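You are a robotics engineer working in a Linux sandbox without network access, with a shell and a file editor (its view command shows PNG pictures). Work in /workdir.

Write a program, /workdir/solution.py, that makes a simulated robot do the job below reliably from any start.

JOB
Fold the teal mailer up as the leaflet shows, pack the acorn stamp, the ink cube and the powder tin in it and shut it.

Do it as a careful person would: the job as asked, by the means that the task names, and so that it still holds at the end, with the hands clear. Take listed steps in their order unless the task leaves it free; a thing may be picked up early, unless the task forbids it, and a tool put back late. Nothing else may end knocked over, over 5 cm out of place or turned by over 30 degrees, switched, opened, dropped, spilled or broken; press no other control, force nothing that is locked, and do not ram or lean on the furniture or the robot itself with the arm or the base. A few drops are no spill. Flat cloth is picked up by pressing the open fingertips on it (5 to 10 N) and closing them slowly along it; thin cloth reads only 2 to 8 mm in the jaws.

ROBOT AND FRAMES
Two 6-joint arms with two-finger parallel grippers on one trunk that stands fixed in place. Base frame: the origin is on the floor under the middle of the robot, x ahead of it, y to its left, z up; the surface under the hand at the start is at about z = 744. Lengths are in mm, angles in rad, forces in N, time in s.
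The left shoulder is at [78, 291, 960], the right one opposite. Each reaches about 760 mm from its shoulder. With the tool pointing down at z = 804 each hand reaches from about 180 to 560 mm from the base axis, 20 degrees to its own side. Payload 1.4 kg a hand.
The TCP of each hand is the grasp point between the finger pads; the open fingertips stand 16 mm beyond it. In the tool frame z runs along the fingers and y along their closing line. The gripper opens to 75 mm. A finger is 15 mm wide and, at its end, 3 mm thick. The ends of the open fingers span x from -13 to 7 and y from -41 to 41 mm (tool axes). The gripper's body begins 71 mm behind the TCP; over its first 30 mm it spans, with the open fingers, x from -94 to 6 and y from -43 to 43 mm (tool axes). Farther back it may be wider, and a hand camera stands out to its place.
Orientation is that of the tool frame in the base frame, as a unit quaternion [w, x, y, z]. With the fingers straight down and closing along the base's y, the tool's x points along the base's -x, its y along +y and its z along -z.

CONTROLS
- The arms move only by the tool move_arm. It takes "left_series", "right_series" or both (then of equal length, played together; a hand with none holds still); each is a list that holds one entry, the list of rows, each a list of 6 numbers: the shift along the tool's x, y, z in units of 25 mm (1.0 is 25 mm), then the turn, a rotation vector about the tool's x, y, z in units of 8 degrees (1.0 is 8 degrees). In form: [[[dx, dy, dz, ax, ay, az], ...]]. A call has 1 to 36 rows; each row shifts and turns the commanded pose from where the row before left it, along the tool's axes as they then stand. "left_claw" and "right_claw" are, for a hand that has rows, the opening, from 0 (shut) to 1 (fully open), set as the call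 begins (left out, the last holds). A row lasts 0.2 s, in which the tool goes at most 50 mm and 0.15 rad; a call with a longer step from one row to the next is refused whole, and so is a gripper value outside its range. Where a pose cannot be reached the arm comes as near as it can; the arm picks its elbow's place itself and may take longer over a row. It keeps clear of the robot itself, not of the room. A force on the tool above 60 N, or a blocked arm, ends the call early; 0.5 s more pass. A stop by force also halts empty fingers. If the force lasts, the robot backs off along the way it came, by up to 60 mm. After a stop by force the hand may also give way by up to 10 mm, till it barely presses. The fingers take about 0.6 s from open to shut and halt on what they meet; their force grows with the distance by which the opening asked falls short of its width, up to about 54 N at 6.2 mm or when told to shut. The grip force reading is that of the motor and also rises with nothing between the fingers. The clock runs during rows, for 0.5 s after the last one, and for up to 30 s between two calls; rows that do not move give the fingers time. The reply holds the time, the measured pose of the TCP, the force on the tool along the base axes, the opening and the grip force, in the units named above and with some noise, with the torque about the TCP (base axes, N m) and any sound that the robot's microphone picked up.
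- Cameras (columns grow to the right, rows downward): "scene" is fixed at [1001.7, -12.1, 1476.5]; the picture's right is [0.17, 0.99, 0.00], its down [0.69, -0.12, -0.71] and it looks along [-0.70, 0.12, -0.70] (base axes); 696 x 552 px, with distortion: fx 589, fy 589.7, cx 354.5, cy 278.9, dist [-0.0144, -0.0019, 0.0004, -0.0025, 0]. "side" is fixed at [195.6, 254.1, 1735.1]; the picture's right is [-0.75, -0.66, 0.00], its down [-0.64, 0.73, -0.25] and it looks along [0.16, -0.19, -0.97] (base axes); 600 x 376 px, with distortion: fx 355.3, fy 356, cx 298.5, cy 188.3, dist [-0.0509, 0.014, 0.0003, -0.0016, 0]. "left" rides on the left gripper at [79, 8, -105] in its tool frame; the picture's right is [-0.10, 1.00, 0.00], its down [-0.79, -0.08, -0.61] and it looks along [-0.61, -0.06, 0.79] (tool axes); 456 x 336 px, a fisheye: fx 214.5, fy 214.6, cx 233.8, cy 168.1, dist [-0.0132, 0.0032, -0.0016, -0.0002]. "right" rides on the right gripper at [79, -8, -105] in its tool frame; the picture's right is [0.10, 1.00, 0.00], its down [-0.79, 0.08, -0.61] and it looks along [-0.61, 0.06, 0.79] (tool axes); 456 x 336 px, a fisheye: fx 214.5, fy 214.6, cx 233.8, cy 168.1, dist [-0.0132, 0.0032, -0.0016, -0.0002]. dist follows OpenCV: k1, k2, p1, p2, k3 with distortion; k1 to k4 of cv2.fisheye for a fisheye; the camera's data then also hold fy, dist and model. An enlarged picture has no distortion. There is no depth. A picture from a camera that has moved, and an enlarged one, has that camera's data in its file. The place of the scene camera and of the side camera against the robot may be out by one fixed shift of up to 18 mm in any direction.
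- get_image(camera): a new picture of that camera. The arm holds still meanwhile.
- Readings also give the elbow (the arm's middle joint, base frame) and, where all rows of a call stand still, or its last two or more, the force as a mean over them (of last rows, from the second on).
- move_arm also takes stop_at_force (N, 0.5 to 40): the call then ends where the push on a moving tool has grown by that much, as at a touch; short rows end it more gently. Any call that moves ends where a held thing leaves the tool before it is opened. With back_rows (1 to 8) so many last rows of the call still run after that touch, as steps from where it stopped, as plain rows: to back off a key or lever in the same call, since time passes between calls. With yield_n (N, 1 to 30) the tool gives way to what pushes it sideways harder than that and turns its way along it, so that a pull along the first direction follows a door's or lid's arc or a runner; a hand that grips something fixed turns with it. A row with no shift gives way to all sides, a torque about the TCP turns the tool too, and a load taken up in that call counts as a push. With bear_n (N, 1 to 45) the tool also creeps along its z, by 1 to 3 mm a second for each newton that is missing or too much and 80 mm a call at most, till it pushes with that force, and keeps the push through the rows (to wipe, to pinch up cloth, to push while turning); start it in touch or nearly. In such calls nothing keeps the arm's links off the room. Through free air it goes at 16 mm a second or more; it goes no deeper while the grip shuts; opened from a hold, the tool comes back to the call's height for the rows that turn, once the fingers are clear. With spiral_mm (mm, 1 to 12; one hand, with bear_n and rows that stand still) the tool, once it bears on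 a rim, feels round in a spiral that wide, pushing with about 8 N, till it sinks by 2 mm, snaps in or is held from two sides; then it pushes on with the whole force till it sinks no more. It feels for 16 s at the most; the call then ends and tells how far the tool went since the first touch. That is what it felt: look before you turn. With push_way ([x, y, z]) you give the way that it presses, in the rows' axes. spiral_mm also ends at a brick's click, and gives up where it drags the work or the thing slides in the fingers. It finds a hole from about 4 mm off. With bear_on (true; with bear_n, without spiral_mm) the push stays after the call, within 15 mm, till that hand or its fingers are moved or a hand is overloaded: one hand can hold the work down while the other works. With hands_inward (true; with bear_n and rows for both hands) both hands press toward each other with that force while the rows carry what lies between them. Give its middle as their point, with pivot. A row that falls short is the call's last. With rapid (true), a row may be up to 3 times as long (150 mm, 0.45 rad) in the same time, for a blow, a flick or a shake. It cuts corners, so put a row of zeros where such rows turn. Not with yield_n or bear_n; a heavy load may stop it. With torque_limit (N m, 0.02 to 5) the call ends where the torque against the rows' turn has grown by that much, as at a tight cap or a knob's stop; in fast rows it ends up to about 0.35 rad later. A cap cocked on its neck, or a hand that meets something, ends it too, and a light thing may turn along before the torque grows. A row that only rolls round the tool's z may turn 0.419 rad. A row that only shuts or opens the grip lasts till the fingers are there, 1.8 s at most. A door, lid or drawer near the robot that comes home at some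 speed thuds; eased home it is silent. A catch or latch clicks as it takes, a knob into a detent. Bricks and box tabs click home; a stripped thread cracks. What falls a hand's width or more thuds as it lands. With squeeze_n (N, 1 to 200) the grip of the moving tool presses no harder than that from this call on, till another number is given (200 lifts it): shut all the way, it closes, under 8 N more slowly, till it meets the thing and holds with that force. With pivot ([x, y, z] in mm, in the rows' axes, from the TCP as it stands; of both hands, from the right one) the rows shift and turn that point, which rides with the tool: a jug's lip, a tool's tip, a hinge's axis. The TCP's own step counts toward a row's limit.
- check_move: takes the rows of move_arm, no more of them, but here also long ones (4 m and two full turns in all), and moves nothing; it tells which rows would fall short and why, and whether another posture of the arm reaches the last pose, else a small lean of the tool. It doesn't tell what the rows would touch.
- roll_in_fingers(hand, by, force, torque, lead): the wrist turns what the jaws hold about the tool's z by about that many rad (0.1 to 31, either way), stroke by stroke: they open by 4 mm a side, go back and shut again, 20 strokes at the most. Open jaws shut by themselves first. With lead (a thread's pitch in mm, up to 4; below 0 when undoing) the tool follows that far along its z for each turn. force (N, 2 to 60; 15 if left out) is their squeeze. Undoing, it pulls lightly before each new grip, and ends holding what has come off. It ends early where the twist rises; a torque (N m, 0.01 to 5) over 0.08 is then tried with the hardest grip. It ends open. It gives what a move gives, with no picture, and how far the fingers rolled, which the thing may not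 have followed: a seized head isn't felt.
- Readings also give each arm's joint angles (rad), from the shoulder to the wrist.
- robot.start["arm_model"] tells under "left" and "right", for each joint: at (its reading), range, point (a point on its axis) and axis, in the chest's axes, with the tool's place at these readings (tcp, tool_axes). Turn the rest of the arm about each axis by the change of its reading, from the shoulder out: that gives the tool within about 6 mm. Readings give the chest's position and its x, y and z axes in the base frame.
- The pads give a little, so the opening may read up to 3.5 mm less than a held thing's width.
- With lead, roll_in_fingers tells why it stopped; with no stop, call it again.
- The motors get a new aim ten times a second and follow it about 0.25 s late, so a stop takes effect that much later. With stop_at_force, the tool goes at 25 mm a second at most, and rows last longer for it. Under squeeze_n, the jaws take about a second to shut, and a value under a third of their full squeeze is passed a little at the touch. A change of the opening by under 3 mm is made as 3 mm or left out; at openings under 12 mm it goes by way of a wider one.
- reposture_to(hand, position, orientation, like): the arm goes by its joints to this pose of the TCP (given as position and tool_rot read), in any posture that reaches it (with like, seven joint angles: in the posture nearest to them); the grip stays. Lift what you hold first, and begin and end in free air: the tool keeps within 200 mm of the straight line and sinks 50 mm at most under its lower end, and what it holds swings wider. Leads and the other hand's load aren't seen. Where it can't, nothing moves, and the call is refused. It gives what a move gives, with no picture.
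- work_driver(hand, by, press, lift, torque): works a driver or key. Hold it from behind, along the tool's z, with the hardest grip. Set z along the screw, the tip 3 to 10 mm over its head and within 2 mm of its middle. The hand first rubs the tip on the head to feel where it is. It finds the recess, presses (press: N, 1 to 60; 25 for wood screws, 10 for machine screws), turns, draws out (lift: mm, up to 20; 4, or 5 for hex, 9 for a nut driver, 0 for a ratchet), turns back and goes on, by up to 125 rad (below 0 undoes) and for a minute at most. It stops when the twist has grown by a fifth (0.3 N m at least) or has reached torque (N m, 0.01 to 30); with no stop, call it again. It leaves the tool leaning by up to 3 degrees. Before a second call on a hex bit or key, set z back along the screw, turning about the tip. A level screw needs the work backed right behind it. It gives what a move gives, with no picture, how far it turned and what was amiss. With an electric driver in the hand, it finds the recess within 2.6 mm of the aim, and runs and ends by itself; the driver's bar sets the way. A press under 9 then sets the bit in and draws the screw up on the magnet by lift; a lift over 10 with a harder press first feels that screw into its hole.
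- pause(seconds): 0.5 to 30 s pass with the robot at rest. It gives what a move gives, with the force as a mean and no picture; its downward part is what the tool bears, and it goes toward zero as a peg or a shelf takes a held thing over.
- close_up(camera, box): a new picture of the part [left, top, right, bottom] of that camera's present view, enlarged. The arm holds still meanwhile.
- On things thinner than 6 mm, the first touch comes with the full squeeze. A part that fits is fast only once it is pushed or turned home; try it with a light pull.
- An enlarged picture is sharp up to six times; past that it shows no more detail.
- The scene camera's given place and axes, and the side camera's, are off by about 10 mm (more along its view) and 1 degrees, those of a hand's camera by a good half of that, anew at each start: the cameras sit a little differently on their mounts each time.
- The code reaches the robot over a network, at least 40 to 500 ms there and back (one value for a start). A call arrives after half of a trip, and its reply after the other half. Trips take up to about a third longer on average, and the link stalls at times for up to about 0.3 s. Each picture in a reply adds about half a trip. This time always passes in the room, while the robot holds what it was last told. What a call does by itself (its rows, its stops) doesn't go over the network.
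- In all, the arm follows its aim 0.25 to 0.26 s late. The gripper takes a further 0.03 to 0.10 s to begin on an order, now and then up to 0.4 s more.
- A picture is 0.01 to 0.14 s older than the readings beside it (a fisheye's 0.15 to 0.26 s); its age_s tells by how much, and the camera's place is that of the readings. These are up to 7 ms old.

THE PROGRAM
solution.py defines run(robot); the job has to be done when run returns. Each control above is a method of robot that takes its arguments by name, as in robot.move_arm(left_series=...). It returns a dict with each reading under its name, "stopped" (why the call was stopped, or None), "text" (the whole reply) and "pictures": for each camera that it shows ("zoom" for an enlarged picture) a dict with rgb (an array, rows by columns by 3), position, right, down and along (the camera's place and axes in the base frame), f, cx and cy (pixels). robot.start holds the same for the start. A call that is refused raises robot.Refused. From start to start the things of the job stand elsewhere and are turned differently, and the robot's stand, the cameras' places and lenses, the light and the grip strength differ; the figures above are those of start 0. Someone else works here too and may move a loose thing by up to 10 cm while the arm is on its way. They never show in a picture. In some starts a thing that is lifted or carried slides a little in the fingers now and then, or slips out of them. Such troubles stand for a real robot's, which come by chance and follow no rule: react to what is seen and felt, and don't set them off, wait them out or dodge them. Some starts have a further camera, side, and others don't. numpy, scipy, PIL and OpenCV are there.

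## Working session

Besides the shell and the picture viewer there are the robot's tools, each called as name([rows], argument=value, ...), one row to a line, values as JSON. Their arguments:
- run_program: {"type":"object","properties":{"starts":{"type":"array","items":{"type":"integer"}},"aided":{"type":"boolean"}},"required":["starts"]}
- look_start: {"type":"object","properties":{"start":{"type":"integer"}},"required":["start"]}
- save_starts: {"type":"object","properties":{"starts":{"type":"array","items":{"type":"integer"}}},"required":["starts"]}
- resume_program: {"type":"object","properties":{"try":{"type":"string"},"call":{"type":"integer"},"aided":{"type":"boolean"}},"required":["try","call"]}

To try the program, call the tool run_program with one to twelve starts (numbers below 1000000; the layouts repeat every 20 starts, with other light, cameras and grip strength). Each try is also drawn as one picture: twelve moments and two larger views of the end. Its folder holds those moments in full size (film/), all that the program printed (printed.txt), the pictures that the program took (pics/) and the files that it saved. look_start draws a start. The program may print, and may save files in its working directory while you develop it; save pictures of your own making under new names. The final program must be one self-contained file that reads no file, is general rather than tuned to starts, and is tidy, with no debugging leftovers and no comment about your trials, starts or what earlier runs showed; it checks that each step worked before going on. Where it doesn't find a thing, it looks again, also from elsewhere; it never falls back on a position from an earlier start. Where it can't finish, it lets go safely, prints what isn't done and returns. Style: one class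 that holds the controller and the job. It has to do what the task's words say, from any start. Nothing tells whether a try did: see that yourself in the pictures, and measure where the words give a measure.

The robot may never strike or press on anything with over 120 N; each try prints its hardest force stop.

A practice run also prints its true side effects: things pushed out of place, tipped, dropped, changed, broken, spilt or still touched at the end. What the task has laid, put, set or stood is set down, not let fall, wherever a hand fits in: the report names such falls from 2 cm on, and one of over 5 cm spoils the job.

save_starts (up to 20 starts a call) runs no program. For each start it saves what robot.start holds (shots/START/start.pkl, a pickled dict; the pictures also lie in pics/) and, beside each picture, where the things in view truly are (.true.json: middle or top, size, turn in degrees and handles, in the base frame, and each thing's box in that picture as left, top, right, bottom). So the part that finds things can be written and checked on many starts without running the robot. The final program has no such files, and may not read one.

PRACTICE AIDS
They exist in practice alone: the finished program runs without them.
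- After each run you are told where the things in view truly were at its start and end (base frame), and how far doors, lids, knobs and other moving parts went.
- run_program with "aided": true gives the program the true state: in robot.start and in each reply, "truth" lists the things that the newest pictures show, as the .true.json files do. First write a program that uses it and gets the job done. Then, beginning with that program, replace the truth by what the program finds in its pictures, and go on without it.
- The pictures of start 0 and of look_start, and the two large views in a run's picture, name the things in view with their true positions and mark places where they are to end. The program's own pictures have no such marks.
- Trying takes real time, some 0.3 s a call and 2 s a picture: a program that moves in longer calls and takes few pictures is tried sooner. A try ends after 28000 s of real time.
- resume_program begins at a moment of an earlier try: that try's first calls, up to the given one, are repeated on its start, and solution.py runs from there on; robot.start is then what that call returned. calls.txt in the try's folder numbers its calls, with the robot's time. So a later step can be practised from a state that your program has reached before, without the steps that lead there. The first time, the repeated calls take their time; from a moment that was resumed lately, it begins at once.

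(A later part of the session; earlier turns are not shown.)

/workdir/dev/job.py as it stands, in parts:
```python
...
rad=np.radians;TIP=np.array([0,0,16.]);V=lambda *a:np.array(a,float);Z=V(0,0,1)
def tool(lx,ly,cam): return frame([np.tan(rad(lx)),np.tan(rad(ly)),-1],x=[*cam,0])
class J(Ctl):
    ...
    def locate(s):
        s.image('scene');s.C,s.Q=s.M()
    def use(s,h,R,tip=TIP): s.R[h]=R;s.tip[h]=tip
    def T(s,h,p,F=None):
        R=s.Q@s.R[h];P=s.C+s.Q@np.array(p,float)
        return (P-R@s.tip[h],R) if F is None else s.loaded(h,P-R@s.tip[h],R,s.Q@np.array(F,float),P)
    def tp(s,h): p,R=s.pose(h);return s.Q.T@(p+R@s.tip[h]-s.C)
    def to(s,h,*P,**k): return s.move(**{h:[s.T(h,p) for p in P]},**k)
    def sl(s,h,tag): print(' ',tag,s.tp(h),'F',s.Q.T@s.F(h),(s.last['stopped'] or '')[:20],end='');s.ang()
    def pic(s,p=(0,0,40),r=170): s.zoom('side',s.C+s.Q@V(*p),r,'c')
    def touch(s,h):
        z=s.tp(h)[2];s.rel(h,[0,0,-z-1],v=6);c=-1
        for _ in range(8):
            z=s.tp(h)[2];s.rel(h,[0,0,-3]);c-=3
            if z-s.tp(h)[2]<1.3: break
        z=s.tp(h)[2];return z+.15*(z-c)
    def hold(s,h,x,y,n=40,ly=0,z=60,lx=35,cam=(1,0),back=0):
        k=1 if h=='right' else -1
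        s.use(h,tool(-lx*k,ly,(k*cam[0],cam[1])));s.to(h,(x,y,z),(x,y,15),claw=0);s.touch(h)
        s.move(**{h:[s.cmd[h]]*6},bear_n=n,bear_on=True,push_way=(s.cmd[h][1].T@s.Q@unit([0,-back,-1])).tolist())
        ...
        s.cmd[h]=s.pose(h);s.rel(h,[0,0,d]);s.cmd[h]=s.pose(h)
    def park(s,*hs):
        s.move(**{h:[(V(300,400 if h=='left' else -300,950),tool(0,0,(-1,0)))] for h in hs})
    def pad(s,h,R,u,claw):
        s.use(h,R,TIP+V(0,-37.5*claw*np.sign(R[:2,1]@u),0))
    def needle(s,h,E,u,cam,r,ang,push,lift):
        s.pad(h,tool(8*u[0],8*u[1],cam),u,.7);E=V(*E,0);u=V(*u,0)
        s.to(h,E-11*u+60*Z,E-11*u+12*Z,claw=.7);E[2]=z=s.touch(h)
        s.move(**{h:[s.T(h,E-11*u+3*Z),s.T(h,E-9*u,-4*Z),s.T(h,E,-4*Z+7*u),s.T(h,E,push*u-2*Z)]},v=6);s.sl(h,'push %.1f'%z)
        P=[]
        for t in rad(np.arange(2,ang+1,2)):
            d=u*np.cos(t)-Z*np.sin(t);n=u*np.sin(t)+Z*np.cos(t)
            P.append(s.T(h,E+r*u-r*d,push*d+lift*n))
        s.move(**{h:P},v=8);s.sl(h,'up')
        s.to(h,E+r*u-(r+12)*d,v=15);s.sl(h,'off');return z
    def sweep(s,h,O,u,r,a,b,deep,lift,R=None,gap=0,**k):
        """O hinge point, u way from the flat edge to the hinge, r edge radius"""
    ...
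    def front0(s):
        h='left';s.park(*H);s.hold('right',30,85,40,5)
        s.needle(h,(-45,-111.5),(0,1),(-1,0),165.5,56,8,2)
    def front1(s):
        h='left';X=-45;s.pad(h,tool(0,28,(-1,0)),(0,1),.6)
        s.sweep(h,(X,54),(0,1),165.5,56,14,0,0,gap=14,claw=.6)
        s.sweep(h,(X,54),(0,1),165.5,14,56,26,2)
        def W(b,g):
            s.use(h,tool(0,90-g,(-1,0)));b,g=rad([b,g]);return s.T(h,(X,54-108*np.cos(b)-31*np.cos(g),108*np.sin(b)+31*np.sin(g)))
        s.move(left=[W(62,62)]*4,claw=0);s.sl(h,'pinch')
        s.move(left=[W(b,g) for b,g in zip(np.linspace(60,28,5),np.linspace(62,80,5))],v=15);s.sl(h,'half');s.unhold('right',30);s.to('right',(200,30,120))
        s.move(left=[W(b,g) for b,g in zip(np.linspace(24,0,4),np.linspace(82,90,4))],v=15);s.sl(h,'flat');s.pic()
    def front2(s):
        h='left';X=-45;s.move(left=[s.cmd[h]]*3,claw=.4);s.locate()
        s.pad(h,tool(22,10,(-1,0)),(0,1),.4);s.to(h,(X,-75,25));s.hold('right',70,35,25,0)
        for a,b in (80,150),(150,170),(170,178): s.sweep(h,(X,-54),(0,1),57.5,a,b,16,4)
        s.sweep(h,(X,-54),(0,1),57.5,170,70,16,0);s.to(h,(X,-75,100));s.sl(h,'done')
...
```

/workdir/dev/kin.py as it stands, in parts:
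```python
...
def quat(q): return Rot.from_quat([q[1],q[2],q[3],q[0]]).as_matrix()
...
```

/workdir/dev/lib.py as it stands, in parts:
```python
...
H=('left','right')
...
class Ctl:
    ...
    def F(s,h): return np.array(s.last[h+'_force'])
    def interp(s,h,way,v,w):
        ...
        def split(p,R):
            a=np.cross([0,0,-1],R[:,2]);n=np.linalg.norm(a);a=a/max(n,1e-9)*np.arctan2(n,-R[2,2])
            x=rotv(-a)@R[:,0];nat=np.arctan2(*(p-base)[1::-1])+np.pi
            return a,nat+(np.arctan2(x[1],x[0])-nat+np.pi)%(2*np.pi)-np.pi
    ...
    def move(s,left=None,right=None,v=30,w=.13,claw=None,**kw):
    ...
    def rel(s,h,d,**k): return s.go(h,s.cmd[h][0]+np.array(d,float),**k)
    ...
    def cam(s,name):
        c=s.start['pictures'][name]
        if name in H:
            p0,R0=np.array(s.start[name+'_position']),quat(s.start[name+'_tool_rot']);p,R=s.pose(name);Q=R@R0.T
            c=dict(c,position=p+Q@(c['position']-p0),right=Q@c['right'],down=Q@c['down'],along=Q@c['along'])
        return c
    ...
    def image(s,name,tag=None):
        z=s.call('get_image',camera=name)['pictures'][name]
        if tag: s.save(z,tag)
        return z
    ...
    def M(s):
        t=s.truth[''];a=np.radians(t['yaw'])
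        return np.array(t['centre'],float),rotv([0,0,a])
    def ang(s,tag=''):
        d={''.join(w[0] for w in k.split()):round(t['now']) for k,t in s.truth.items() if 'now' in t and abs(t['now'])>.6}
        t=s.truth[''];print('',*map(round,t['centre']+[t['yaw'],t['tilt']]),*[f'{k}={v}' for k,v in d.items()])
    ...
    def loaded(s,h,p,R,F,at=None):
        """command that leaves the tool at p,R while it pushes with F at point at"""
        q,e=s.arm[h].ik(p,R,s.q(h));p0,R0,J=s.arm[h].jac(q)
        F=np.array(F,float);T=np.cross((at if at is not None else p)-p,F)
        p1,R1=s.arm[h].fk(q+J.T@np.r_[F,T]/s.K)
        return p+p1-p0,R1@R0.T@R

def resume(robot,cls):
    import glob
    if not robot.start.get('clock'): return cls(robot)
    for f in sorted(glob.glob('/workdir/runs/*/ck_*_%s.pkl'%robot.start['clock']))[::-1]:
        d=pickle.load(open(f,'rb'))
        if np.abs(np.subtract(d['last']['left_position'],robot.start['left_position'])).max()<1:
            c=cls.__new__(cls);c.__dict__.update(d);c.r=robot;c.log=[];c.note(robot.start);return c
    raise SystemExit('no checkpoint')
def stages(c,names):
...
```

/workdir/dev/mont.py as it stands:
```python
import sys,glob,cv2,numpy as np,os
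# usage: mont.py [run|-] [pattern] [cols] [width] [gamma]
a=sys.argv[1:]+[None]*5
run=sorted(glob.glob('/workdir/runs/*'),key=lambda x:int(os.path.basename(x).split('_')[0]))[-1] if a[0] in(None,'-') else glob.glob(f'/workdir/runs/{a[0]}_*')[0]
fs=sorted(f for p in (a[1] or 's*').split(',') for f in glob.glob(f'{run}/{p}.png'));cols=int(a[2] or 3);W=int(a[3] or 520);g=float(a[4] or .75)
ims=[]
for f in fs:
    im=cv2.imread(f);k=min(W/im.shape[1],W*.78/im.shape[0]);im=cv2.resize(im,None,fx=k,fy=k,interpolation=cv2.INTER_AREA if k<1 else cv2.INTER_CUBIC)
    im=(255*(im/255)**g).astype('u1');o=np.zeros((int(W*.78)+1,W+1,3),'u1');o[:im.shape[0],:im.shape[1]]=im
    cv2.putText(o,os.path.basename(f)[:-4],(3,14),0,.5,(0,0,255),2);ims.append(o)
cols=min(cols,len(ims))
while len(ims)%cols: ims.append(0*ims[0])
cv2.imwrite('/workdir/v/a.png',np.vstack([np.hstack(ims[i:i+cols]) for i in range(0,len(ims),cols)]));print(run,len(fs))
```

```bash
cd /workdir/dev; python - <<'E'
from lib import *
log,arm=pickle.load(open('../runs/032_start14/log.pkl','rb'))
for i,(c,r,hs,kw) in enumerate(log):
    if 'right' in hs or i in(8,12,28,29,30):
        p,R=np.array(r['right_position']),quat(r['right_tool_rot'])
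        print(i,hs,kw.get('bear_n'),p+R[:,2]*16,'tilt %.1f'%np.degrees(np.arccos(-R[2,2])),r['right_force'],[l for l in r['text'].split('\n') if 'crept' in l or 'push' in l or 'bear' in l][:1])
E
python mont.py - 'film/*' 4 420 >/dev/null; ls ../runs/032_start14/film
```

```text
0 ['left', 'right'] None [ 299.6 -299.7  933.5] tilt 0.3 [1.3, 0.4, 0.5] []
1 ['right'] None [462.7  99.7 753.3] tilt 35.2 [0.6, -0.5, 0.9] []
2 ['right'] None [460.5 100.4 743.3] tilt 35.5 [-1.9, -4.7, 11.0] []
3 ['right'] None [460.7 100.5 742.3] tilt 35.6 [-4.7, -6.5, 14.9] []
4 ['right'] 40 [457.1  98.9 732. ] tilt 36.0 [-8.0, -17.3, 39.3] []
8 ['left'] None [456.5  98.4 730.9] tilt 36.1 [-8.4, -16.9, 40.3] []
12 ['left'] None [456.9  98.9 730.6] tilt 36.3 [-7.4, -17.6, 41.3] []
15 ['right'] None [461.3 102.1 743.7] tilt 36.2 [3.4, -1.3, 9.9] []
16 ['right'] None [425.3 -74.9 850.8] tilt 34.3 [4.2, 2.2, -0.6] []
20 ['right'] None [430.9  57.3 755.9] tilt 34.0 [-3.3, -1.2, 0.3] []
21 ['right'] None [430.5  57.3 749.9] tilt 34.0 [0.2, 0.0, 2.7] []
22 ['right'] None [430.4  57.1 748.6] tilt 34.1 [-0.6, -1.4, 4.9] []
23 ['right'] None [430.2  58.  746.5] tilt 34.3 [-0.1, 0.1, 5.4] []
24 ['right'] None [430.4  58.8 744.1] tilt 34.5 [-0.2, -1.3, 6.8] []
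25 ['right'] None [429.6  59.8 742.9] tilt 34.8 [-2.3, -2.2, 9.0] []
26 ['right'] 25 [428.6  59.8 740.1] tilt 35.7 [-2.9, -7.5, 26.2] []
28 ['left'] None [429.3  60.7 740. ] tilt 35.9 [-2.5, -7.9, 24.2] []
29 ['left'] None [429.3  60.7 740. ] tilt 35.9 [-3.7, -7.7, 25.9] []
30 ['left'] None [430.7  62.6 740.1] tilt 36.4 [-1.9, -7.1, 24.6] []
32 ['right'] None [429.1  58.7 761.3] tilt 34.4 [0.5, 0.5, -0.7] []
33 ['right'] None [399.4  75.9 766.1] tilt 34.8 [-2.6, -3.5, 1.1] []
34 ['right'] None [399.8  76.5 749.6] tilt 34.8 [0.8, -0.3, 1.0] []
35 ['right'] None [399.8  75.7 746.6] tilt 34.8 [-2.0, -1.1, 0.6] []
36 ['right'] None [399.4  75.9 744.6] tilt 34.8 [-1.2, -0.7, 2.0] []
37 ['right'] None [399.   75.9 743.4] tilt 34.9 [-2.6, -4.5, 7.6] []
38 ['right'] 25 [397.3  76.6 741. ] tilt 35.4 [-5.5, -9.5, 23.8] []
00_0s.png
01_0s.png
02_15s.png
03_26s.png
04_32s.png
05_43s.png
06_46s.png
07_59s.png
08_65s.png
09_68s.png
10_82s.png
11_82s.png
```

```bash
cd /workdir
cd dev; python - <<'E'
s=open('job.py').read()
a=s.index('    def hold(');b=s.index('    def park(')
s=s[:a]+'''    def hold(s,h,x,y,n=30,ly=0,z=60,lx=35,cam=(1,0),F=(0,0)):
        k=1 if h=='right' else -1
        s.use(h,tool(-lx*k,ly,(k*cam[0],cam[1])));s.to(h,(x,y,z),(x,y,15),claw=0);z=s.touch(h);s.held=V(x,y,z)
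        s.move(**{h:[s.T(h,s.held,V(*F,-n)*t) for t in(.3,.6,1)]},v=12);s.sl(h,'hold')
    def unhold(s,h,d=40): s.to(h,s.held,v=15);s.to(h,s.held+d*Z)
'''+s[b:]
s=s.replace("30,85,40,5","30,85,30,5").replace("s.hold('right',70,35,25,0)","s.hold('right',50,35,30,0)")
open('job.py','w').write(s)
E
python dry.py 374,121,-84
```

```text
## 374,121,-84
```

run_program(starts=[14], aided=true)

```text
start 14: the program ran to its end; ended at 118 s after 71 calls; force stops 0; side effects: so mailer right inner is still touched; picture: runs/033_start14/film.png
truly, at the start (base frame, mm): teal mailer middle [374.0, 121.0, 737.0], turned -84.0 degrees; acorn stamp middle [485.0, -214.0, 753.0], turned 34.0 degrees; teal mailer inside top [378.0, 121.0, 738.0], turned -84.0 degrees; ink cube middle [522.0, -275.0, 751.0], turned 20.0 degrees; powder tin middle [549.0, -341.0, 752.0], turned 38.0 degrees; teal mailer front wall middle [292.0, 112.0, 737.0], turned to 0.0 degrees (shut 90.0, open 0.0); teal mailer right front ear middle [305.0, -3.0, 737.0], turned to -0.0 degrees (shut 90.0, open 0.0); teal mailer right outer wall middle [387.0, -3.0, 737.0], turned to -0.0 degrees (shut 90.0, open 0.0); teal mailer back wall middle [457.0, 130.0, 737.0], turned to -0.0 degrees (shut 90.0, open 0.0); teal mailer right wall top middle [390.0, -36.0, 737.0], turned to 0.0 degrees (shut 90.0, open 0.0); teal mailer left front ear middle [280.0, 228.0, 737.0], turned to -0.0 degrees (shut 90.0, open 0.0); teal mailer left outer wall middle [361.0, 245.0, 737.0], turned to -0.0 degrees (shut 90.0, open 0.0); teal mailer right back ear middle [467.0, 14.0, 737.0], turned to 0.0 degrees (shut 90.0, open 0.0); teal mailer right inner wall middle [394.0, -67.0, 737.0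], turned to 0.0 degrees (shut 90.0, open 0.0); teal mailer left wall top middle [357.0, 277.0, 737.0], turned to 0.0 degrees (shut 90.0, open 0.0); teal mailer left back ear middle [443.0, 245.0, 737.0], turned to 0.0 degrees (shut 90.0, open 0.0)
truly, at the end (base frame, mm): teal mailer middle [339.0, 93.0, 737.0], turned -72.0 degrees; acorn stamp middle [485.0, -214.0, 753.0], turned 34.0 degrees; teal mailer inside top [343.0, 94.0, 738.0], turned -72.0 degrees; ink cube middle [522.0, -275.0, 751.0], turned 20.0 degrees; powder tin middle [549.0, -341.0, 752.0], turned 38.0 degrees; teal mailer right wall top middle [387.0, -57.0, 737.0], turned to -0.3 degrees (shut 90.0, open 0.0); teal mailer right inner wall middle [397.0, -87.0, 737.0], turned to 0.4 degrees (shut 90.0, open 0.0); teal mailer right outer wall middle [378.0, -26.0, 737.0], turned to -0.0 degrees (shut 90.0, open 0.0); teal mailer right back ear middle [450.0, 6.0, 749.0], turned to 0.3 degrees (shut 90.0, open 0.0); teal mailer right front ear middle [306.0, -35.0, 763.0], turned to -35.9 degrees (shut 90.0, open 0.0); teal mailer left lid wing middle [453.0, 240.0, 786.0], turned to 1.3 degrees (shut 90.0, open 0.0); teal mailer left back ear middle [379.0, 227.0, 749.0], turned to 0.5 degrees (shut 90.0, open 0.0); teal mailer right lid wing middle [518.0, 39.0, 786.0], turned to 0.1 degrees (shut 90.0, open 0.0); teal mailer left inner wall middle [282.0, 273.0, 737.0], turned to 0.0 degrees (shut 90.0, open 0.0); teal mailer left wall top middle [291.0, 243.0, 737.0], turned to 0.0 degrees (shut 90.0, open 0.0); teal mailer left outer wall middle [301.0, 212.0, 737.0], turned to 0.0 degrees (shut 90.0, open 0.0)
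truly, parts that move: teal mailer front wall turns from 90 (shut) to 0 (open) degrees: 0 at the start, 0 to 161.5 on the way, 83.5 at the end; teal mailer right front ear turns from 90 (shut) to 0 (open) degrees: -0 at the start, -78.9 to -0 on the way, -35.9 at the end; teal mailer right outer wall turns from 90 (shut) to 0 (open) degrees: -0 at the start, -0.1 to 4.5 on the way, -0 at the end; teal mailer back wall turns from 90 (shut) to 0 (open) degrees: -0 at the start, -0 to 76 on the way, 18.4 at the end; teal mailer right wall top turns from 90 (shut) to 0 (open) degrees: 0 at the start, -0.3 to 0.3 on the way, -0.3 at the end; teal mailer left front ear turns from 90 (shut) to 0 (open) degrees: -0 at the start, -78.9 to -0 on the way, -35.6 at the end; teal mailer left outer wall turns from 90 (shut) to 0 (open) degrees: -0 at the start, -0 to 3.8 on the way, 0 at the end; teal mailer right back ear turns from 90 (shut) to 0 (open) degrees: 0 at the start, -0.8 to 0.3 on the way, 0.3 at the end
 call 13
  14 [ -45.5 -120.5   42.4] F [-0.7 -0.   0.8]  376 122 752 -84 16 row=3 bw=16 low=3
  56 [-46.  -26.3 113.9] F [-1.4 -2.4 -1.9]  395 124 780 -84 53 fw=7 row=4 bw=52 low=4
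  pinch [-45.7 -16.3 120. ] F [ 5.9 -0.3  0.7]  397 124 783 -84 56 fw=9 row=4 bw=55 low=4 rbe=-1 l=1
  half [-45.  -43.8  83.5] F [ 0.8 -2.4  4. ]  381 122 764 -84 30 fw=49 row=3 bw=30 low=3 l=1
  flat [-42.7 -52.6  32.4] F [-0.2 -4.6  2.3]  377 120 739 -82 1 fw=88 row=1 bw=23 lfe=-1 low=1
 377 120 739 -82 1 fw=89 row=1 bw=23 lfe=-1 low=1
== front2 from call 23
  hold [ 56.2  26.8 -13.9] F [-2.3  0.9 26.6]  390 124 737 -85 0 fw=62 row=1 bw=22 lfe=-1 low=1
  150 [-46.9 -16.7  25.1] F [-2.1 -5.1 12.6]  390 124 737 -85 0 fw=139 rfe=-6 bw=22 lfe=-6
  170 [-46.6 -13.7  14.5] F [-3.2 -5.7 27.1]  390 124 737 -85 0 fw=150 rfe=-36 bw=22 lfe=-36
  178 [-45.1  -9.6   8.6] F [-4.6 -4.7 26.1]  390 124 737 -85 0 fw=162 rfe=-79 bw=22 lfe=-79
  70 [-45.9 -72.   37.3] F [-0.1  2.1 -0.4]  390 124 737 -85 0 fw=85 rfe=-38 bw=22 lfe=-38
  done [-45.6 -75.2  99.6] F [-0.7 -1.1 -1.8]  390 124 737 -85 0 fw=85 rfe=-38 bw=22 lfe=-38
 390 124 737 -85 0 fw=85 rfe=-38 bw=22 lfe=-38
== back1 from call 38
  hold [65.5 -8.8 -7.7] F [-1.7  0.4 24.8]  390 124 737 -85 0 fw=85 rfe=-38 bw=21 lfe=-38
  40 [-102.2  164.6   68.6] F [-1.6  2.  -1.1]  390 124 737 -85 0 fw=85 rfe=-38 bw=40 lfe=-38 llw=3 l=4
  60 [-102.8  125.1  102.3] F [-0.6  5.4 -0.3]  390 124 737 -85 0 fw=85 rfe=-38 bw=57 lfe=-38 llw=4 l=7
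  80 [-103.    77.9  120.5] F [-1.2  6.3 -0.5]  390 124 737 -85 0 fw=85 rfe=-38 bw=76 lfe=-38 llw=5 l=8
 390 124 737 -85 0 fw=85 rfe=-38 bw=76 lfe=-38 llw=5 l=8
== back2 from call 52
  hold [185.7  -6.3 -11. ] F [-1.3 -0.7 25.1]  339 93 737 -72 0 fw=84 rfe=-36 bw=32 lfe=-38 llw=1
  120 [-102.2  -15.9  107.8] F [0.1 1.6 0.4]  339 93 737 -72 0 fw=84 rfe=-36 bw=32 lfe=-38 llw=1
  145 [-102.3  -55.2   71.2] F [-1.2  2.2  0.1]  339 93 737 -72 0 fw=84 rfe=-36 bw=32 lfe=-36 llw=1
  slid [-60.7  11.   30.5] F [-0.6 -1.4  0.7]  339 93 737 -72 0 fw=84 rfe=-36 bw=32 lfe=-36 llw=1
  20 [-60.8   7.1  19.5] F [ 0.7 -0.1  1.5]  339 93 737 -72 0 fw=84 rfe=-36 bw=32 lfe=-36 llw=1
  12 [-59.9   7.8  11.8] F [0.2 2.1 0. ]  339 93 737 -72 0 fw=84 rfe=-36 bw=28 lfe=-36 llw=1
  5 [-60.    9.4   5.5] F [-0.1 -0.7  1.9]  339 93 737 -72 0 fw=84 rfe=-36 bw=18 lfe=-36 llw=1
  done [-190.5   -1.    98.6] F [ 0.7  1.1 -0.8]  339 93 737 -72 0 fw=84 rfe=-36 bw=18 lfe=-36 llw=1
 339 93 737 -72 0 fw=84 rfe=-36 bw=18 lfe=-36 llw=1
== end at call 71
```

```bash
cd /workdir
cd dev; python - <<'E'
s=open('job.py').read()
a=s.index("        s.move(left=[W(b,g) for b,g in zip(np.linspace(24")
s=s[:a]+'''        s.move(left=[W(b,g) for b,g in zip(np.linspace(24,0,4),np.linspace(82,90,4))]+[W(0,g) for g in(100,110,120,100,80,65)],v=15);s.sl(h,'flat')
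        s.move(left=[s.cmd[h]]*3,claw=.4)
    def front2(s):
        h='left';X=-45;s.locate()
        s.pad(h,tool(22,10,(-1,0)),(0,1),.4);s.to(h,(X,-88,62),(X,-95,35));s.hold('right',50,35,30,0)
        for a,b in (55,135),(135,170),(170,178): s.sweep(h,(X,-54),(0,1),57.5,a,b,16,4)
        s.sweep(h,(X,-54),(0,1),57.5,170,70,16,0);s.to(h,(X,-75,100));s.sl(h,'done')
    def back1(s):
        h='left';s.unhold('right');s.locate();s.hold('right',50,-20,30,12)
        s.use(h,tool(15,0,(1,0)));s.to(h,(-180,0,110),(-175,210,35),(-107,210,25),claw=0)
        s.sweep(h,(-100,54),(0,-1),151,18,100,25,2);s.sweep(h,(-100,54),(0,-1),151,100,40,25,0)
    def back2(s):
        h='left';s.unhold('right');s.hold('right',170,0,40)
        s.sweep(h,(-100,54),(0,-1),151,40,125,25,2)
        P=lambda x,r,t,f:s.T(h,(x,54+r*np.cos(rad(t)),3+r*np.sin(rad(t))),-f*Z)
        s.move(left=[P(-70,100,130,2),P(-60,48,135,4)],v=10);s.sl(h,'slid')
        for t,f in (145,15),(155,25),(162,27): s.move(left=[P(-60,48,t,f)],v=6);s.sl(h,t)
        s.pic();s.image('right','r')
        s.move(left=[P(-60,48,135,4),P(-70,100,130,2)],v=12)
        s.sweep(h,(-100,54),(0,-1),151,125,62,25,0);s.to(h,(-190,125,105));s.sl(h,'done');s.image('right','r');s.unhold('right')
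    def ears(s,k):
        h,o=H[::-1] if k>0 else H
        s.use(h,tool(-25*k,0,(-k,0)));s.to(h,(200*k,-20,110),claw=0);s.locate();s.hold(o,-35*k,-8,30,8,z=80)
        for j in -1,1:
            P=[]
            for t in np.linspace(-60,163,20):
                s.use(h,tool(-k*np.interp(t,[30,120],[35,25]),np.interp(t,[0,140],[0,18 if j>0 else 0]),(-k,0)));t=rad(t)
                e=V(k*np.cos(t),-j*np.sin(t),0);n=V(-k*np.sin(t),-j*np.cos(t),0)
                P.append(s.T(h,V(92.4*k,57*j,22)+37*e-5*n,2*n))
            s.use(h,tool(-35*k,0,(-k,0)));s.to(h,(175*k,0,70),(175*k,105*j,30),(125*k,105*j,22))
            s.move(**{h:P},v=12);s.sl(h,'ear');s.move(**{h:P[:10:-1]},v=15);s.to(h,(150*k,10*j,40));s.sl(h,'off')
        s.image(h,'h')
        if k<0: s.unhold(o,80)
    def side1(s,k):
        h,o=H[::-1] if k>0 else H
        if k<0: s.locate();s.hold(o,-15*k,-8,30,8,z=80)
        s.use(h,tool(0,0,(0,-1)));s.to(h,(230*k,-8,80))
        s.needle(h,(218*k,-8),(-k,0),(0,-1),122,40,6,1.4)
    def side2(s,k):
        h,o=H[::-1] if k>0 else H
        s.use(h,tool(-20*k,15,(0,-1)));s.to(h,(235*k,-10,70),(235*k,-10,12),claw=0)
        s.sweep(h,(95.7*k,-10),(-k,0),122,14,60,22,1.5);s.to(h,(125*k,-10,70));s.sl(h,'in')
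        s.pad(h,s.R[h],(k,0),.7);s.to(h,(140*k,-10,70));s.to(h,(135*k,-10,70),claw=.7)
        for x,z in (100,70),(80,68),(52,64): s.to(h,(x*k,-10,z),v=8);s.sl(h,'wipe')
        s.image(h,'h')
        for t,z in (10,35),(0,25),(0,15):
            s.pad(h,tool(-t*k,15,(0,-1)),(-k,0),.7);s.to(h,(97*k,-10,z),v=6);s.sl(h,'down')
        s.image(h,'h')
        for c in .55,.4,.27,.17,0:
            s.pad(h,s.R[h],(-k,0),max(c,.13));s.to(h,(97*k,-10,15),claw=c);s.sl(h,'shut');print([l for l in s.last['text'].split('\\n') if 'click' in l],s.last[h+'_finger_gap'])
        s.move(**{h:[s.cmd[h]]*2},claw=.4);s.rel(h,s.cmd[h][1][:,2]*-70);s.to(h,(200*k,-30,100));s.sl(h,'off');s.image(h,'h');s.unhold(o,80)
def run(robot):
    stages(resume(robot,J),'front0 front1 front2 back1 back2 ears:-1 ears:1 side1:1 side2:1'.split())
'''
s=s.replace("print(' ',tag,s.tp(h),'F',s.Q.T@s.F(h),","print(' ',tag,*s.tp(h).round().astype(int),'F',*(s.Q.T@s.F(h)).round().astype(int),'|',")
open('job.py','w').write(s)
s=open('lib.py').read()
a=s.index("    def ang(");b=s.index("    K=np")
s=s[:a]+'''    def ang(s,full=False):
        d={''.join(w[0] for w in k.split()):round(t['now']) for k,t in s.truth.items() if 'now' in t}
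        t=s.truth[''];d.update(zip(['X','Y','Z','yaw','tilt'],map(round,t['centre']+[t['yaw'],t['tilt']])))
        old={} if full else getattr(s,'old',{});ch={k:v for k,v in d.items() if abs(v-old.get(k,0))>1};s.old={**old,**ch}
        print('',*[f'{k}={v}' for k,v in ch.items()])
'''+s[b:]
s=s.replace("c.ang()\n","c.ang(True)\n")
open('lib.py','w').write(s)
E
python dry.py 374,121,-84
```

```text
## 374,121,-84
ears:91  ik 8 r[0.55, 0.55, 2.43, -0.13, 1.03, 2.06]
ears:92  ik 28 r[0.7, 0.7, 1.94, 0.27, 1.19, 2.06]
ears:92  ik 28 r[0.7, 0.7, 1.94, 0.27, 1.19, 2.06]
ears:92  ik 10 r[0.65, 0.77, 1.85, 0.01, 1.38, 2.06]
ears:92  ik 10 r[0.65, 0.77, 1.85, 0.01, 1.38, 2.06]
```

```bash
cd /workdir/dev; sed -i '/def ears/,/def side1/s/(-k,0))/(-k,-.45))/g' job.py; python dry.py 374,121,-84
```

```text
## 374,121,-84
```

run_program(starts=[14], aided=true)

```text
start 14: the program ran to its end; ended at 261 s after 146 calls; force stops 0; side effects: none; picture: runs/034_start14/film.png
truly, at the start (base frame, mm): teal mailer middle [374.0, 121.0, 737.0], turned -84.0 degrees; acorn stamp middle [485.0, -214.0, 753.0], turned 34.0 degrees; teal mailer inside top [378.0, 121.0, 738.0], turned -84.0 degrees; ink cube middle [522.0, -275.0, 751.0], turned 20.0 degrees; powder tin middle [549.0, -341.0, 752.0], turned 38.0 degrees; teal mailer front wall middle [292.0, 112.0, 737.0], turned to 0.0 degrees (shut 90.0, open 0.0); teal mailer right front ear middle [305.0, -3.0, 737.0], turned to -0.0 degrees (shut 90.0, open 0.0); teal mailer right outer wall middle [387.0, -3.0, 737.0], turned to -0.0 degrees (shut 90.0, open 0.0); teal mailer back wall middle [457.0, 130.0, 737.0], turned to -0.0 degrees (shut 90.0, open 0.0); teal mailer right wall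 top middle [390.0, -36.0, 737.0], turned to 0.0 degrees (shut 90.0, open 0.0); teal mailer left front ear middle [280.0, 228.0, 737.0], turned to -0.0 degrees (shut 90.0, open 0.0); teal mailer left outer wall middle [361.0, 245.0, 737.0], turned to -0.0 degrees (shut 90.0, open 0.0); teal mailer right back ear middle [467.0, 14.0, 737.0], turned to 0.0 degrees (shut 90.0, open 0.0); teal mailer right inner wall middle [394.0, -67.0, 737.0], turned to 0.0 degrees (shut 90.0, open 0.0); teal mailer left wall top middle [357.0, 277.0, 737.0], turned to 0.0 degrees (shut 90.0, open 0.0); teal mailer left back ear middle [443.0, 245.0, 737.0], turned to 0.0 degrees (shut 90.0, open 0.0)
truly, at the end (base frame, mm): teal mailer middle [372.0, 121.0, 737.0], turned -82.0 degrees; acorn stamp middle [485.0, -214.0, 753.0], turned 34.0 degrees; teal mailer inside top [376.0, 121.0, 738.0], turned -82.0 degrees; ink cube middle [522.0, -275.0, 751.0], turned 20.0 degrees; powder tin middle [549.0, -341.0, 752.0], turned 38.0 degrees; teal mailer left front ear middle [320.0, 208.0, 770.0], turned to 86.3 degrees (shut 90.0, open 0.0); teal mailer left back ear middle [403.0, 222.0, 772.0], turned to 82.1 degrees (shut 90.0, open 0.0); teal mailer front wall middle [310.0, 112.0, 764.0], turned to 73.3 degrees (shut 90.0, open 0.0); teal mailer back wall middle [438.0, 130.0, 763.0], turned to 64.6 degrees (shut 90.0, open 0.0); teal mailer right inner wall middle [398.0, -67.0, 739.0], turned to -1.6 degrees (shut 90.0, open 0.0); teal mailer left outer wall middle [354.0, 244.0, 737.0], turned to 0.0 degrees (shut 90.0, open 0.0); teal mailer lid middle [472.0, 135.0, 837.0], turned to 0.9 degrees (shut 90.0, open 0.0); teal mailer right wall top middle [394.0, -35.0, 737.0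], turned to 3.5 degrees (shut 90.0, open 0.0); teal mailer left lid wing middle [457.0, 239.0, 837.0], turned to -1.2 degrees (shut 90.0, open 0.0); teal mailer right front ear middle [346.0, 22.0, 770.0], turned to 85.9 degrees (shut 90.0, open 0.0); teal mailer right outer wall middle [389.0, -3.0, 737.0], turned to 0.4 degrees (shut 90.0, open 0.0)
truly, parts that move: teal mailer front wall turns from 90 (shut) to 0 (open) degrees: 0 at the start, 0 to 161.6 on the way, 73.3 at the end; teal mailer right front ear turns from 90 (shut) to 0 (open) degrees: -0 at the start, -78.9 to 166.2 on the way, 85.9 at the end; teal mailer right outer wall turns from 90 (shut) to 0 (open) degrees: -0 at the start, -1.7 to 4.5 on the way, 0.4 at the end; teal mailer back wall turns from 90 (shut) to 0 (open) degrees: -0 at the start, -0 to 150.5 on the way, 64.6 at the end; teal mailer right wall top turns from 90 (shut) to 0 (open) degrees: 0 at the start, -0.5 to 3.5 on the way, 3.5 at the end; teal mailer left front ear turns from 90 (shut) to 0 (open) degrees: -0 at the start, -78.9 to 167.9 on the way, 86.3 at the end; teal mailer left outer wall turns from 90 (shut) to 0 (open) degrees: -0 at the start, -0 to 3.8 on the way, 0 at the end; teal mailer right back ear turns from 90 (shut) to 0 (open) degrees: 0 at the start, -34.4 to 159.4 on the way, 82.1 at the end
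764 tilt=30
  flat -42 -65 30 F 3 -4 7 |  fw=65 row=1 bw=23 low=1 X=376 Z=739 tilt=1
 fw=56 bw=22 X=378 Y=121 Z=749 yaw=-83 tilt=13
== front2 from call 23
  hold 57 28 -18 F 0 -2 26 |  X=371 Z=737 tilt=0
  135 -47 -25 31 F -1 -3 2 |  fw=131
  170 -47 -17 13 F -4 -7 27 |  fw=150 rfe=-36 lfe=-36
  178 -45 -12 7 F -4 -3 24 |  fw=162 rfe=-79 lfe=-79
  70 -45 -72 38 F 3 2 -2 |  fw=84 rfe=-38 lfe=-38
  done -45 -76 99 F 0 0 -2 | 
 fw=84 rfe=-38 bw=22 lfe=-38 X=371 Y=121 Z=737 yaw=-82
== back1 from call 36
  hold 57 -28 -26 F -1 1 26 | 
  100 -102 31 122 F -1 5 1 |  bw=92 llw=5 l=8
  40 -102 171 71 F 1 -4 0 |  bw=39 llw=1 l=0
 fw=84 rfe=-38 bw=39 lfe=-38 X=371 Y=121 Z=737 yaw=-82
== back2 from call 52
  hold 178 -8 -27 F -2 -2 39 | 
  125 -102 -19 103 F 0 3 1 |  row=-2 llw=8 l=7 rlw=-6
  slid -65 20 36 F -3 -3 10 |  row=0 bw=118 llw=1 l=-2
  145 -71 9 20 F 3 2 4 |  bw=135 llw=-1 l=0 rlw=1
  155 -71 1 12 F 3 0 16 |  bw=144 rbe=-16 lbe=-16
  162 -72 -2 7 F 2 -1 20 |  bw=150 rbe=-30 lbe=-30
  62 -102 126 107 F 0 -4 0 |  bw=122 rbe=-16 lbe=-16
  done -192 124 105 F 1 -2 0 | 
 fw=84 rfe=-38 bw=80 lfe=-38 rbe=-16 lbe=-16 X=371 Y=121 Z=737 yaw=-82
== ears:-1 from call 77
  hold 42 -17 -5 F 0 -2 30 | 
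  ear -59 -47 22 F 0 3 -2 |  fw=80 lfe=168
  off -151 -11 40 F 0 -2 2 |  lfe=86
  ear -60 45 24 F -1 -2 1 |  bw=70 lbe=159
  off -151 9 40 F 0 0 -1 |  lbe=82
 fw=80 rfe=-38 bw=70 lfe=86 rbe=-16 lbe=82 X=372 Y=121 Z=737 yaw=-82
== ears:1 from call 95
  hold -41 -18 -3 F -3 -4 44 | 
  ear 58 -47 21 F 0 2 0 |  fw=73 rfe=166
  off 149 -9 39 F 0 0 -2 |  rfe=86
  ear 57 47 26 F 2 -4 2 |  bw=65 rbe=159
  off 149 10 40 F 0 -2 0 |  rbe=82
 fw=73 rfe=86 bw=65 lfe=86 rbe=82 lbe=82 X=372 Y=121 Z=737 yaw=-82
== side1:1 from call 112
  push -1.4 211 -8 -1 F 5 2 2 | 
  up 170 -5 75 F 0 1 -1 |  rwt=4 riw=-2
  off 197 -8 84 F -3 4 -1 | 
 fw=73 rfe=86 bw=65 rwt=4 lfe=86 rbe=82 riw=-2 lbe=82 X=372 Y=121 Z=737 yaw=-82
== side2:1 from call 121
  60 144 -10 86 F 1 0 -1 | 
  in 124 -11 71 F 2 -3 2 | 
  wipe 99 -11 71 F 1 -2 -1 | 
  wipe 79 -10 69 F 2 -3 0 | 
  wipe 52 -10 64 F 1 -2 1 | 
  down 96 -10 35 F 3 -2 1 | 
  down 96 -10 26 F 4 -4 1 | 
  down 95 -11 16 F 0 0 0 | 
  shut 97 -11 14 F -3 3 -1 | 
[] 41.6
  shut 96 -11 14 F -2 2 -1 | 
[] 29.6
  shut 97 -11 14 F -2 2 -1 | 
[] 20.7
  shut 97 -11 14 F -1 1 -2 | 
[] 12.7
  shut 96 -11 14 F -1 2 1 |  rfe=90
[] 2.3
  off 200 -31 101 F -2 2 0 |  rfe=86
 fw=73 rfe=86 bw=65 rwt=4 lfe=86 rbe=82 riw=-2 lbe=82 X=372 Y=121 Z=737 yaw=-82
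== end at call 146
```

```bash
cd /workdir
cd dev; python - <<'E'
from lib import *
log,arm=pickle.load(open('../runs/034_start14/log.pkl','rb'))
for i,(c,r,hs,kw) in enumerate(log[:58]):
    if 'right' in hs and i>28:
        p,R=np.array(r['right_position']),quat(r['right_tool_rot'])
        print(i,p+R[:,2]*16,c['right'][0]+c['right'][1][:,2]*16,'tilt %.1f'%np.degrees(np.arccos(-R[2,2])),r['right_force'])
import glob
for f in sorted(glob.glob('../runs/034_start14/ck_*')): print(f[-16:],pickle.load(open(f,'rb'))['C'])
E
python mont.py - 's*' 4 420
```

```text
31 [418.   77.5 745.7] [418.8  75.6 745. ] tilt 35.3 [-3.4, -1.3, -0.8]
32 [418.8  77.8 784.4] [418.8  75.6 785. ] tilt 35.2 [3.9, 3.2, -1.8]
33 [363.2  71.5 774.8] [363.2  69.7 773. ] tilt 36.2 [0.9, 1.8, 0.0]
34 [362.9  72.  756.5] [363.2  69.7 755.2] tilt 36.2 [-1.0, 0.1, 1.1]
35 [363.2  71.4 753.4] [363.2  69.7 752.2] tilt 36.0 [1.0, -0.4, 0.8]
36 [363.2  71.5 750.4] [363.2  69.7 749.2] tilt 36.0 [-0.4, -0.9, 2.0]
37 [363.   71.2 747.4] [363.2  69.7 746.2] tilt 36.0 [-0.5, -0.5, 1.8]
38 [363.   70.8 744.8] [363.2  69.7 743.2] tilt 35.9 [-0.5, -0.1, 1.8]
39 [363.2  70.4 743.7] [363.2  69.7 740.2] tilt 36.0 [-3.1, -4.0, 9.1]
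40 [356.   61.6 731.8] [315.3   2.8 698.6] tilt 34.0 [1.1, 1.4, 26.2]
45 [363.6  71.5 745.4] [363.2  69.7 743.9] tilt 36.3 [-1.2, -1.5, 0.9]
46 [363.4  70.4 783.4] [363.2  69.7 783.9] tilt 36.3 [2.2, 1.8, -1.2]
47 [399.6 -47.  774.2] [399.7 -46.3 773. ] tilt 35.0 [-0.8, 0.3, 1.4]
48 [399.6 -46.3 756.4] [399.7 -46.3 755.8] tilt 35.0 [-1.0, -0.6, 2.7]
49 [399.8 -46.5 752.9] [399.7 -46.3 752.8] tilt 35.0 [-1.9, -0.7, 1.2]
50 [399.8 -46.1 750.5] [399.7 -46.3 749.8] tilt 35.0 [-0.8, -0.8, 0.7]
51 [399.8 -46.2 746.9] [399.7 -46.3 746.8] tilt 35.0 [0.1, -0.6, 0.5]
52 [399.7 -46.3 744.1] [399.7 -46.3 743.8] tilt 35.0 [-2.7, -1.6, 2.2]
53 [399.8 -46.4 742.6] [399.7 -46.3 740.8] tilt 35.0 [-3.5, -2.0, 3.0]
54 [399.1 -45.8 741.9] [399.7 -46.3 737.8] tilt 35.2 [-3.7, -3.7, 8.6]
55 [392.6 -55.3 730.7] [ 369.  -105.3  703.6] tilt 32.6 [-2.3, 1.2, 39.0]
ck_112_215.6.pkl [372. 121. 737.]
ck_121_232.3.pkl [372. 121. 737.]
4/ck_13_28.6.pkl [374. 121. 737.]
ck_146_261.4.pkl [372. 121. 737.]
4/ck_23_51.7.pkl [374. 121. 737.]
4/ck_36_73.0.pkl [378. 121. 749.]
/ck_52_104.9.pkl [376. 122. 758.]
/ck_77_143.0.pkl [376. 122. 758.]
/ck_95_176.8.pkl [371. 121. 737.]
/workdir/runs/034_start14 8
```

View /workdir/v/a.png

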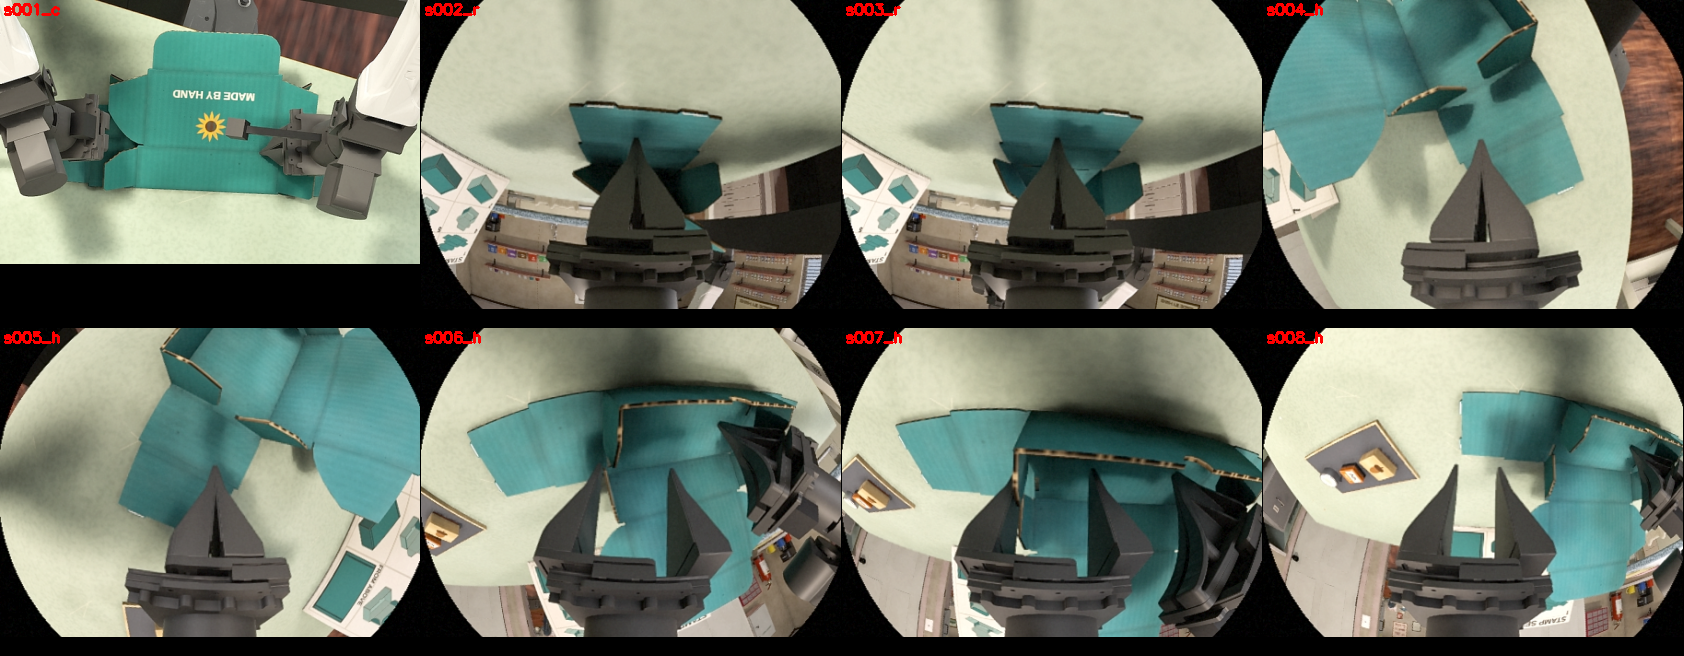

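```bash
cd /workdir
cd dev; python - <<'E'
s=open('job.py').read()
s=s.replace("""        s.needle(h,(218*k,-8),(-k,0),(0,-1),122,40,6,1.4)
""","""        s.image(h,'h')
        for tilt,push in (8,8),(13,6),(13,8),(4,7):
            s.needle(h,(218*k,-8),(-k,0),(0,-1),122,40,push,1.4,tilt)
            if sum(s.truth[h+n]['now'] for n in(' outer wall',' wall top',' inner wall'))>9: break
""")
s=s.replace("r,ang,push,lift):\n        s.pad(h,tool(8*u[0],8*u[1],cam)","r,ang,push,lift,tilt=8):\n        s.pad(h,tool(tilt*u[0],tilt*u[1],cam)")
s=s.replace("s.move(**{h:P},v=8);s.sl(h,'up')","for p in P[:1],P[1:3],P[3:6],P[6:10],P[10:]: s.move(**{h:p},v=8);s.sl(h,'up')")
s=s.replace("s.image('scene');s.C,s.Q=s.M()","s.image('scene');s.C,s.Q=s.M();s.C[2]=s.start['truth'][0]['centre'][2]")
open('job.py','w').write(s)
E
python dry.py 374,121,-84; python -c "
import pickle;print(pickle.load(open('/workdir/runs/034_start14/ck_112_215.6.pkl','rb'))['start']['truth'][0])"
```

```text
## 374,121,-84

{'name': 'teal mailer', 'centre': [374.0, 121.0, 737.0], 'size': [191.0, 108.0, 3.0], 'yaw': -84.0, 'tilt': 0, 'foot_top_z': [735.0, 738.0]}
```

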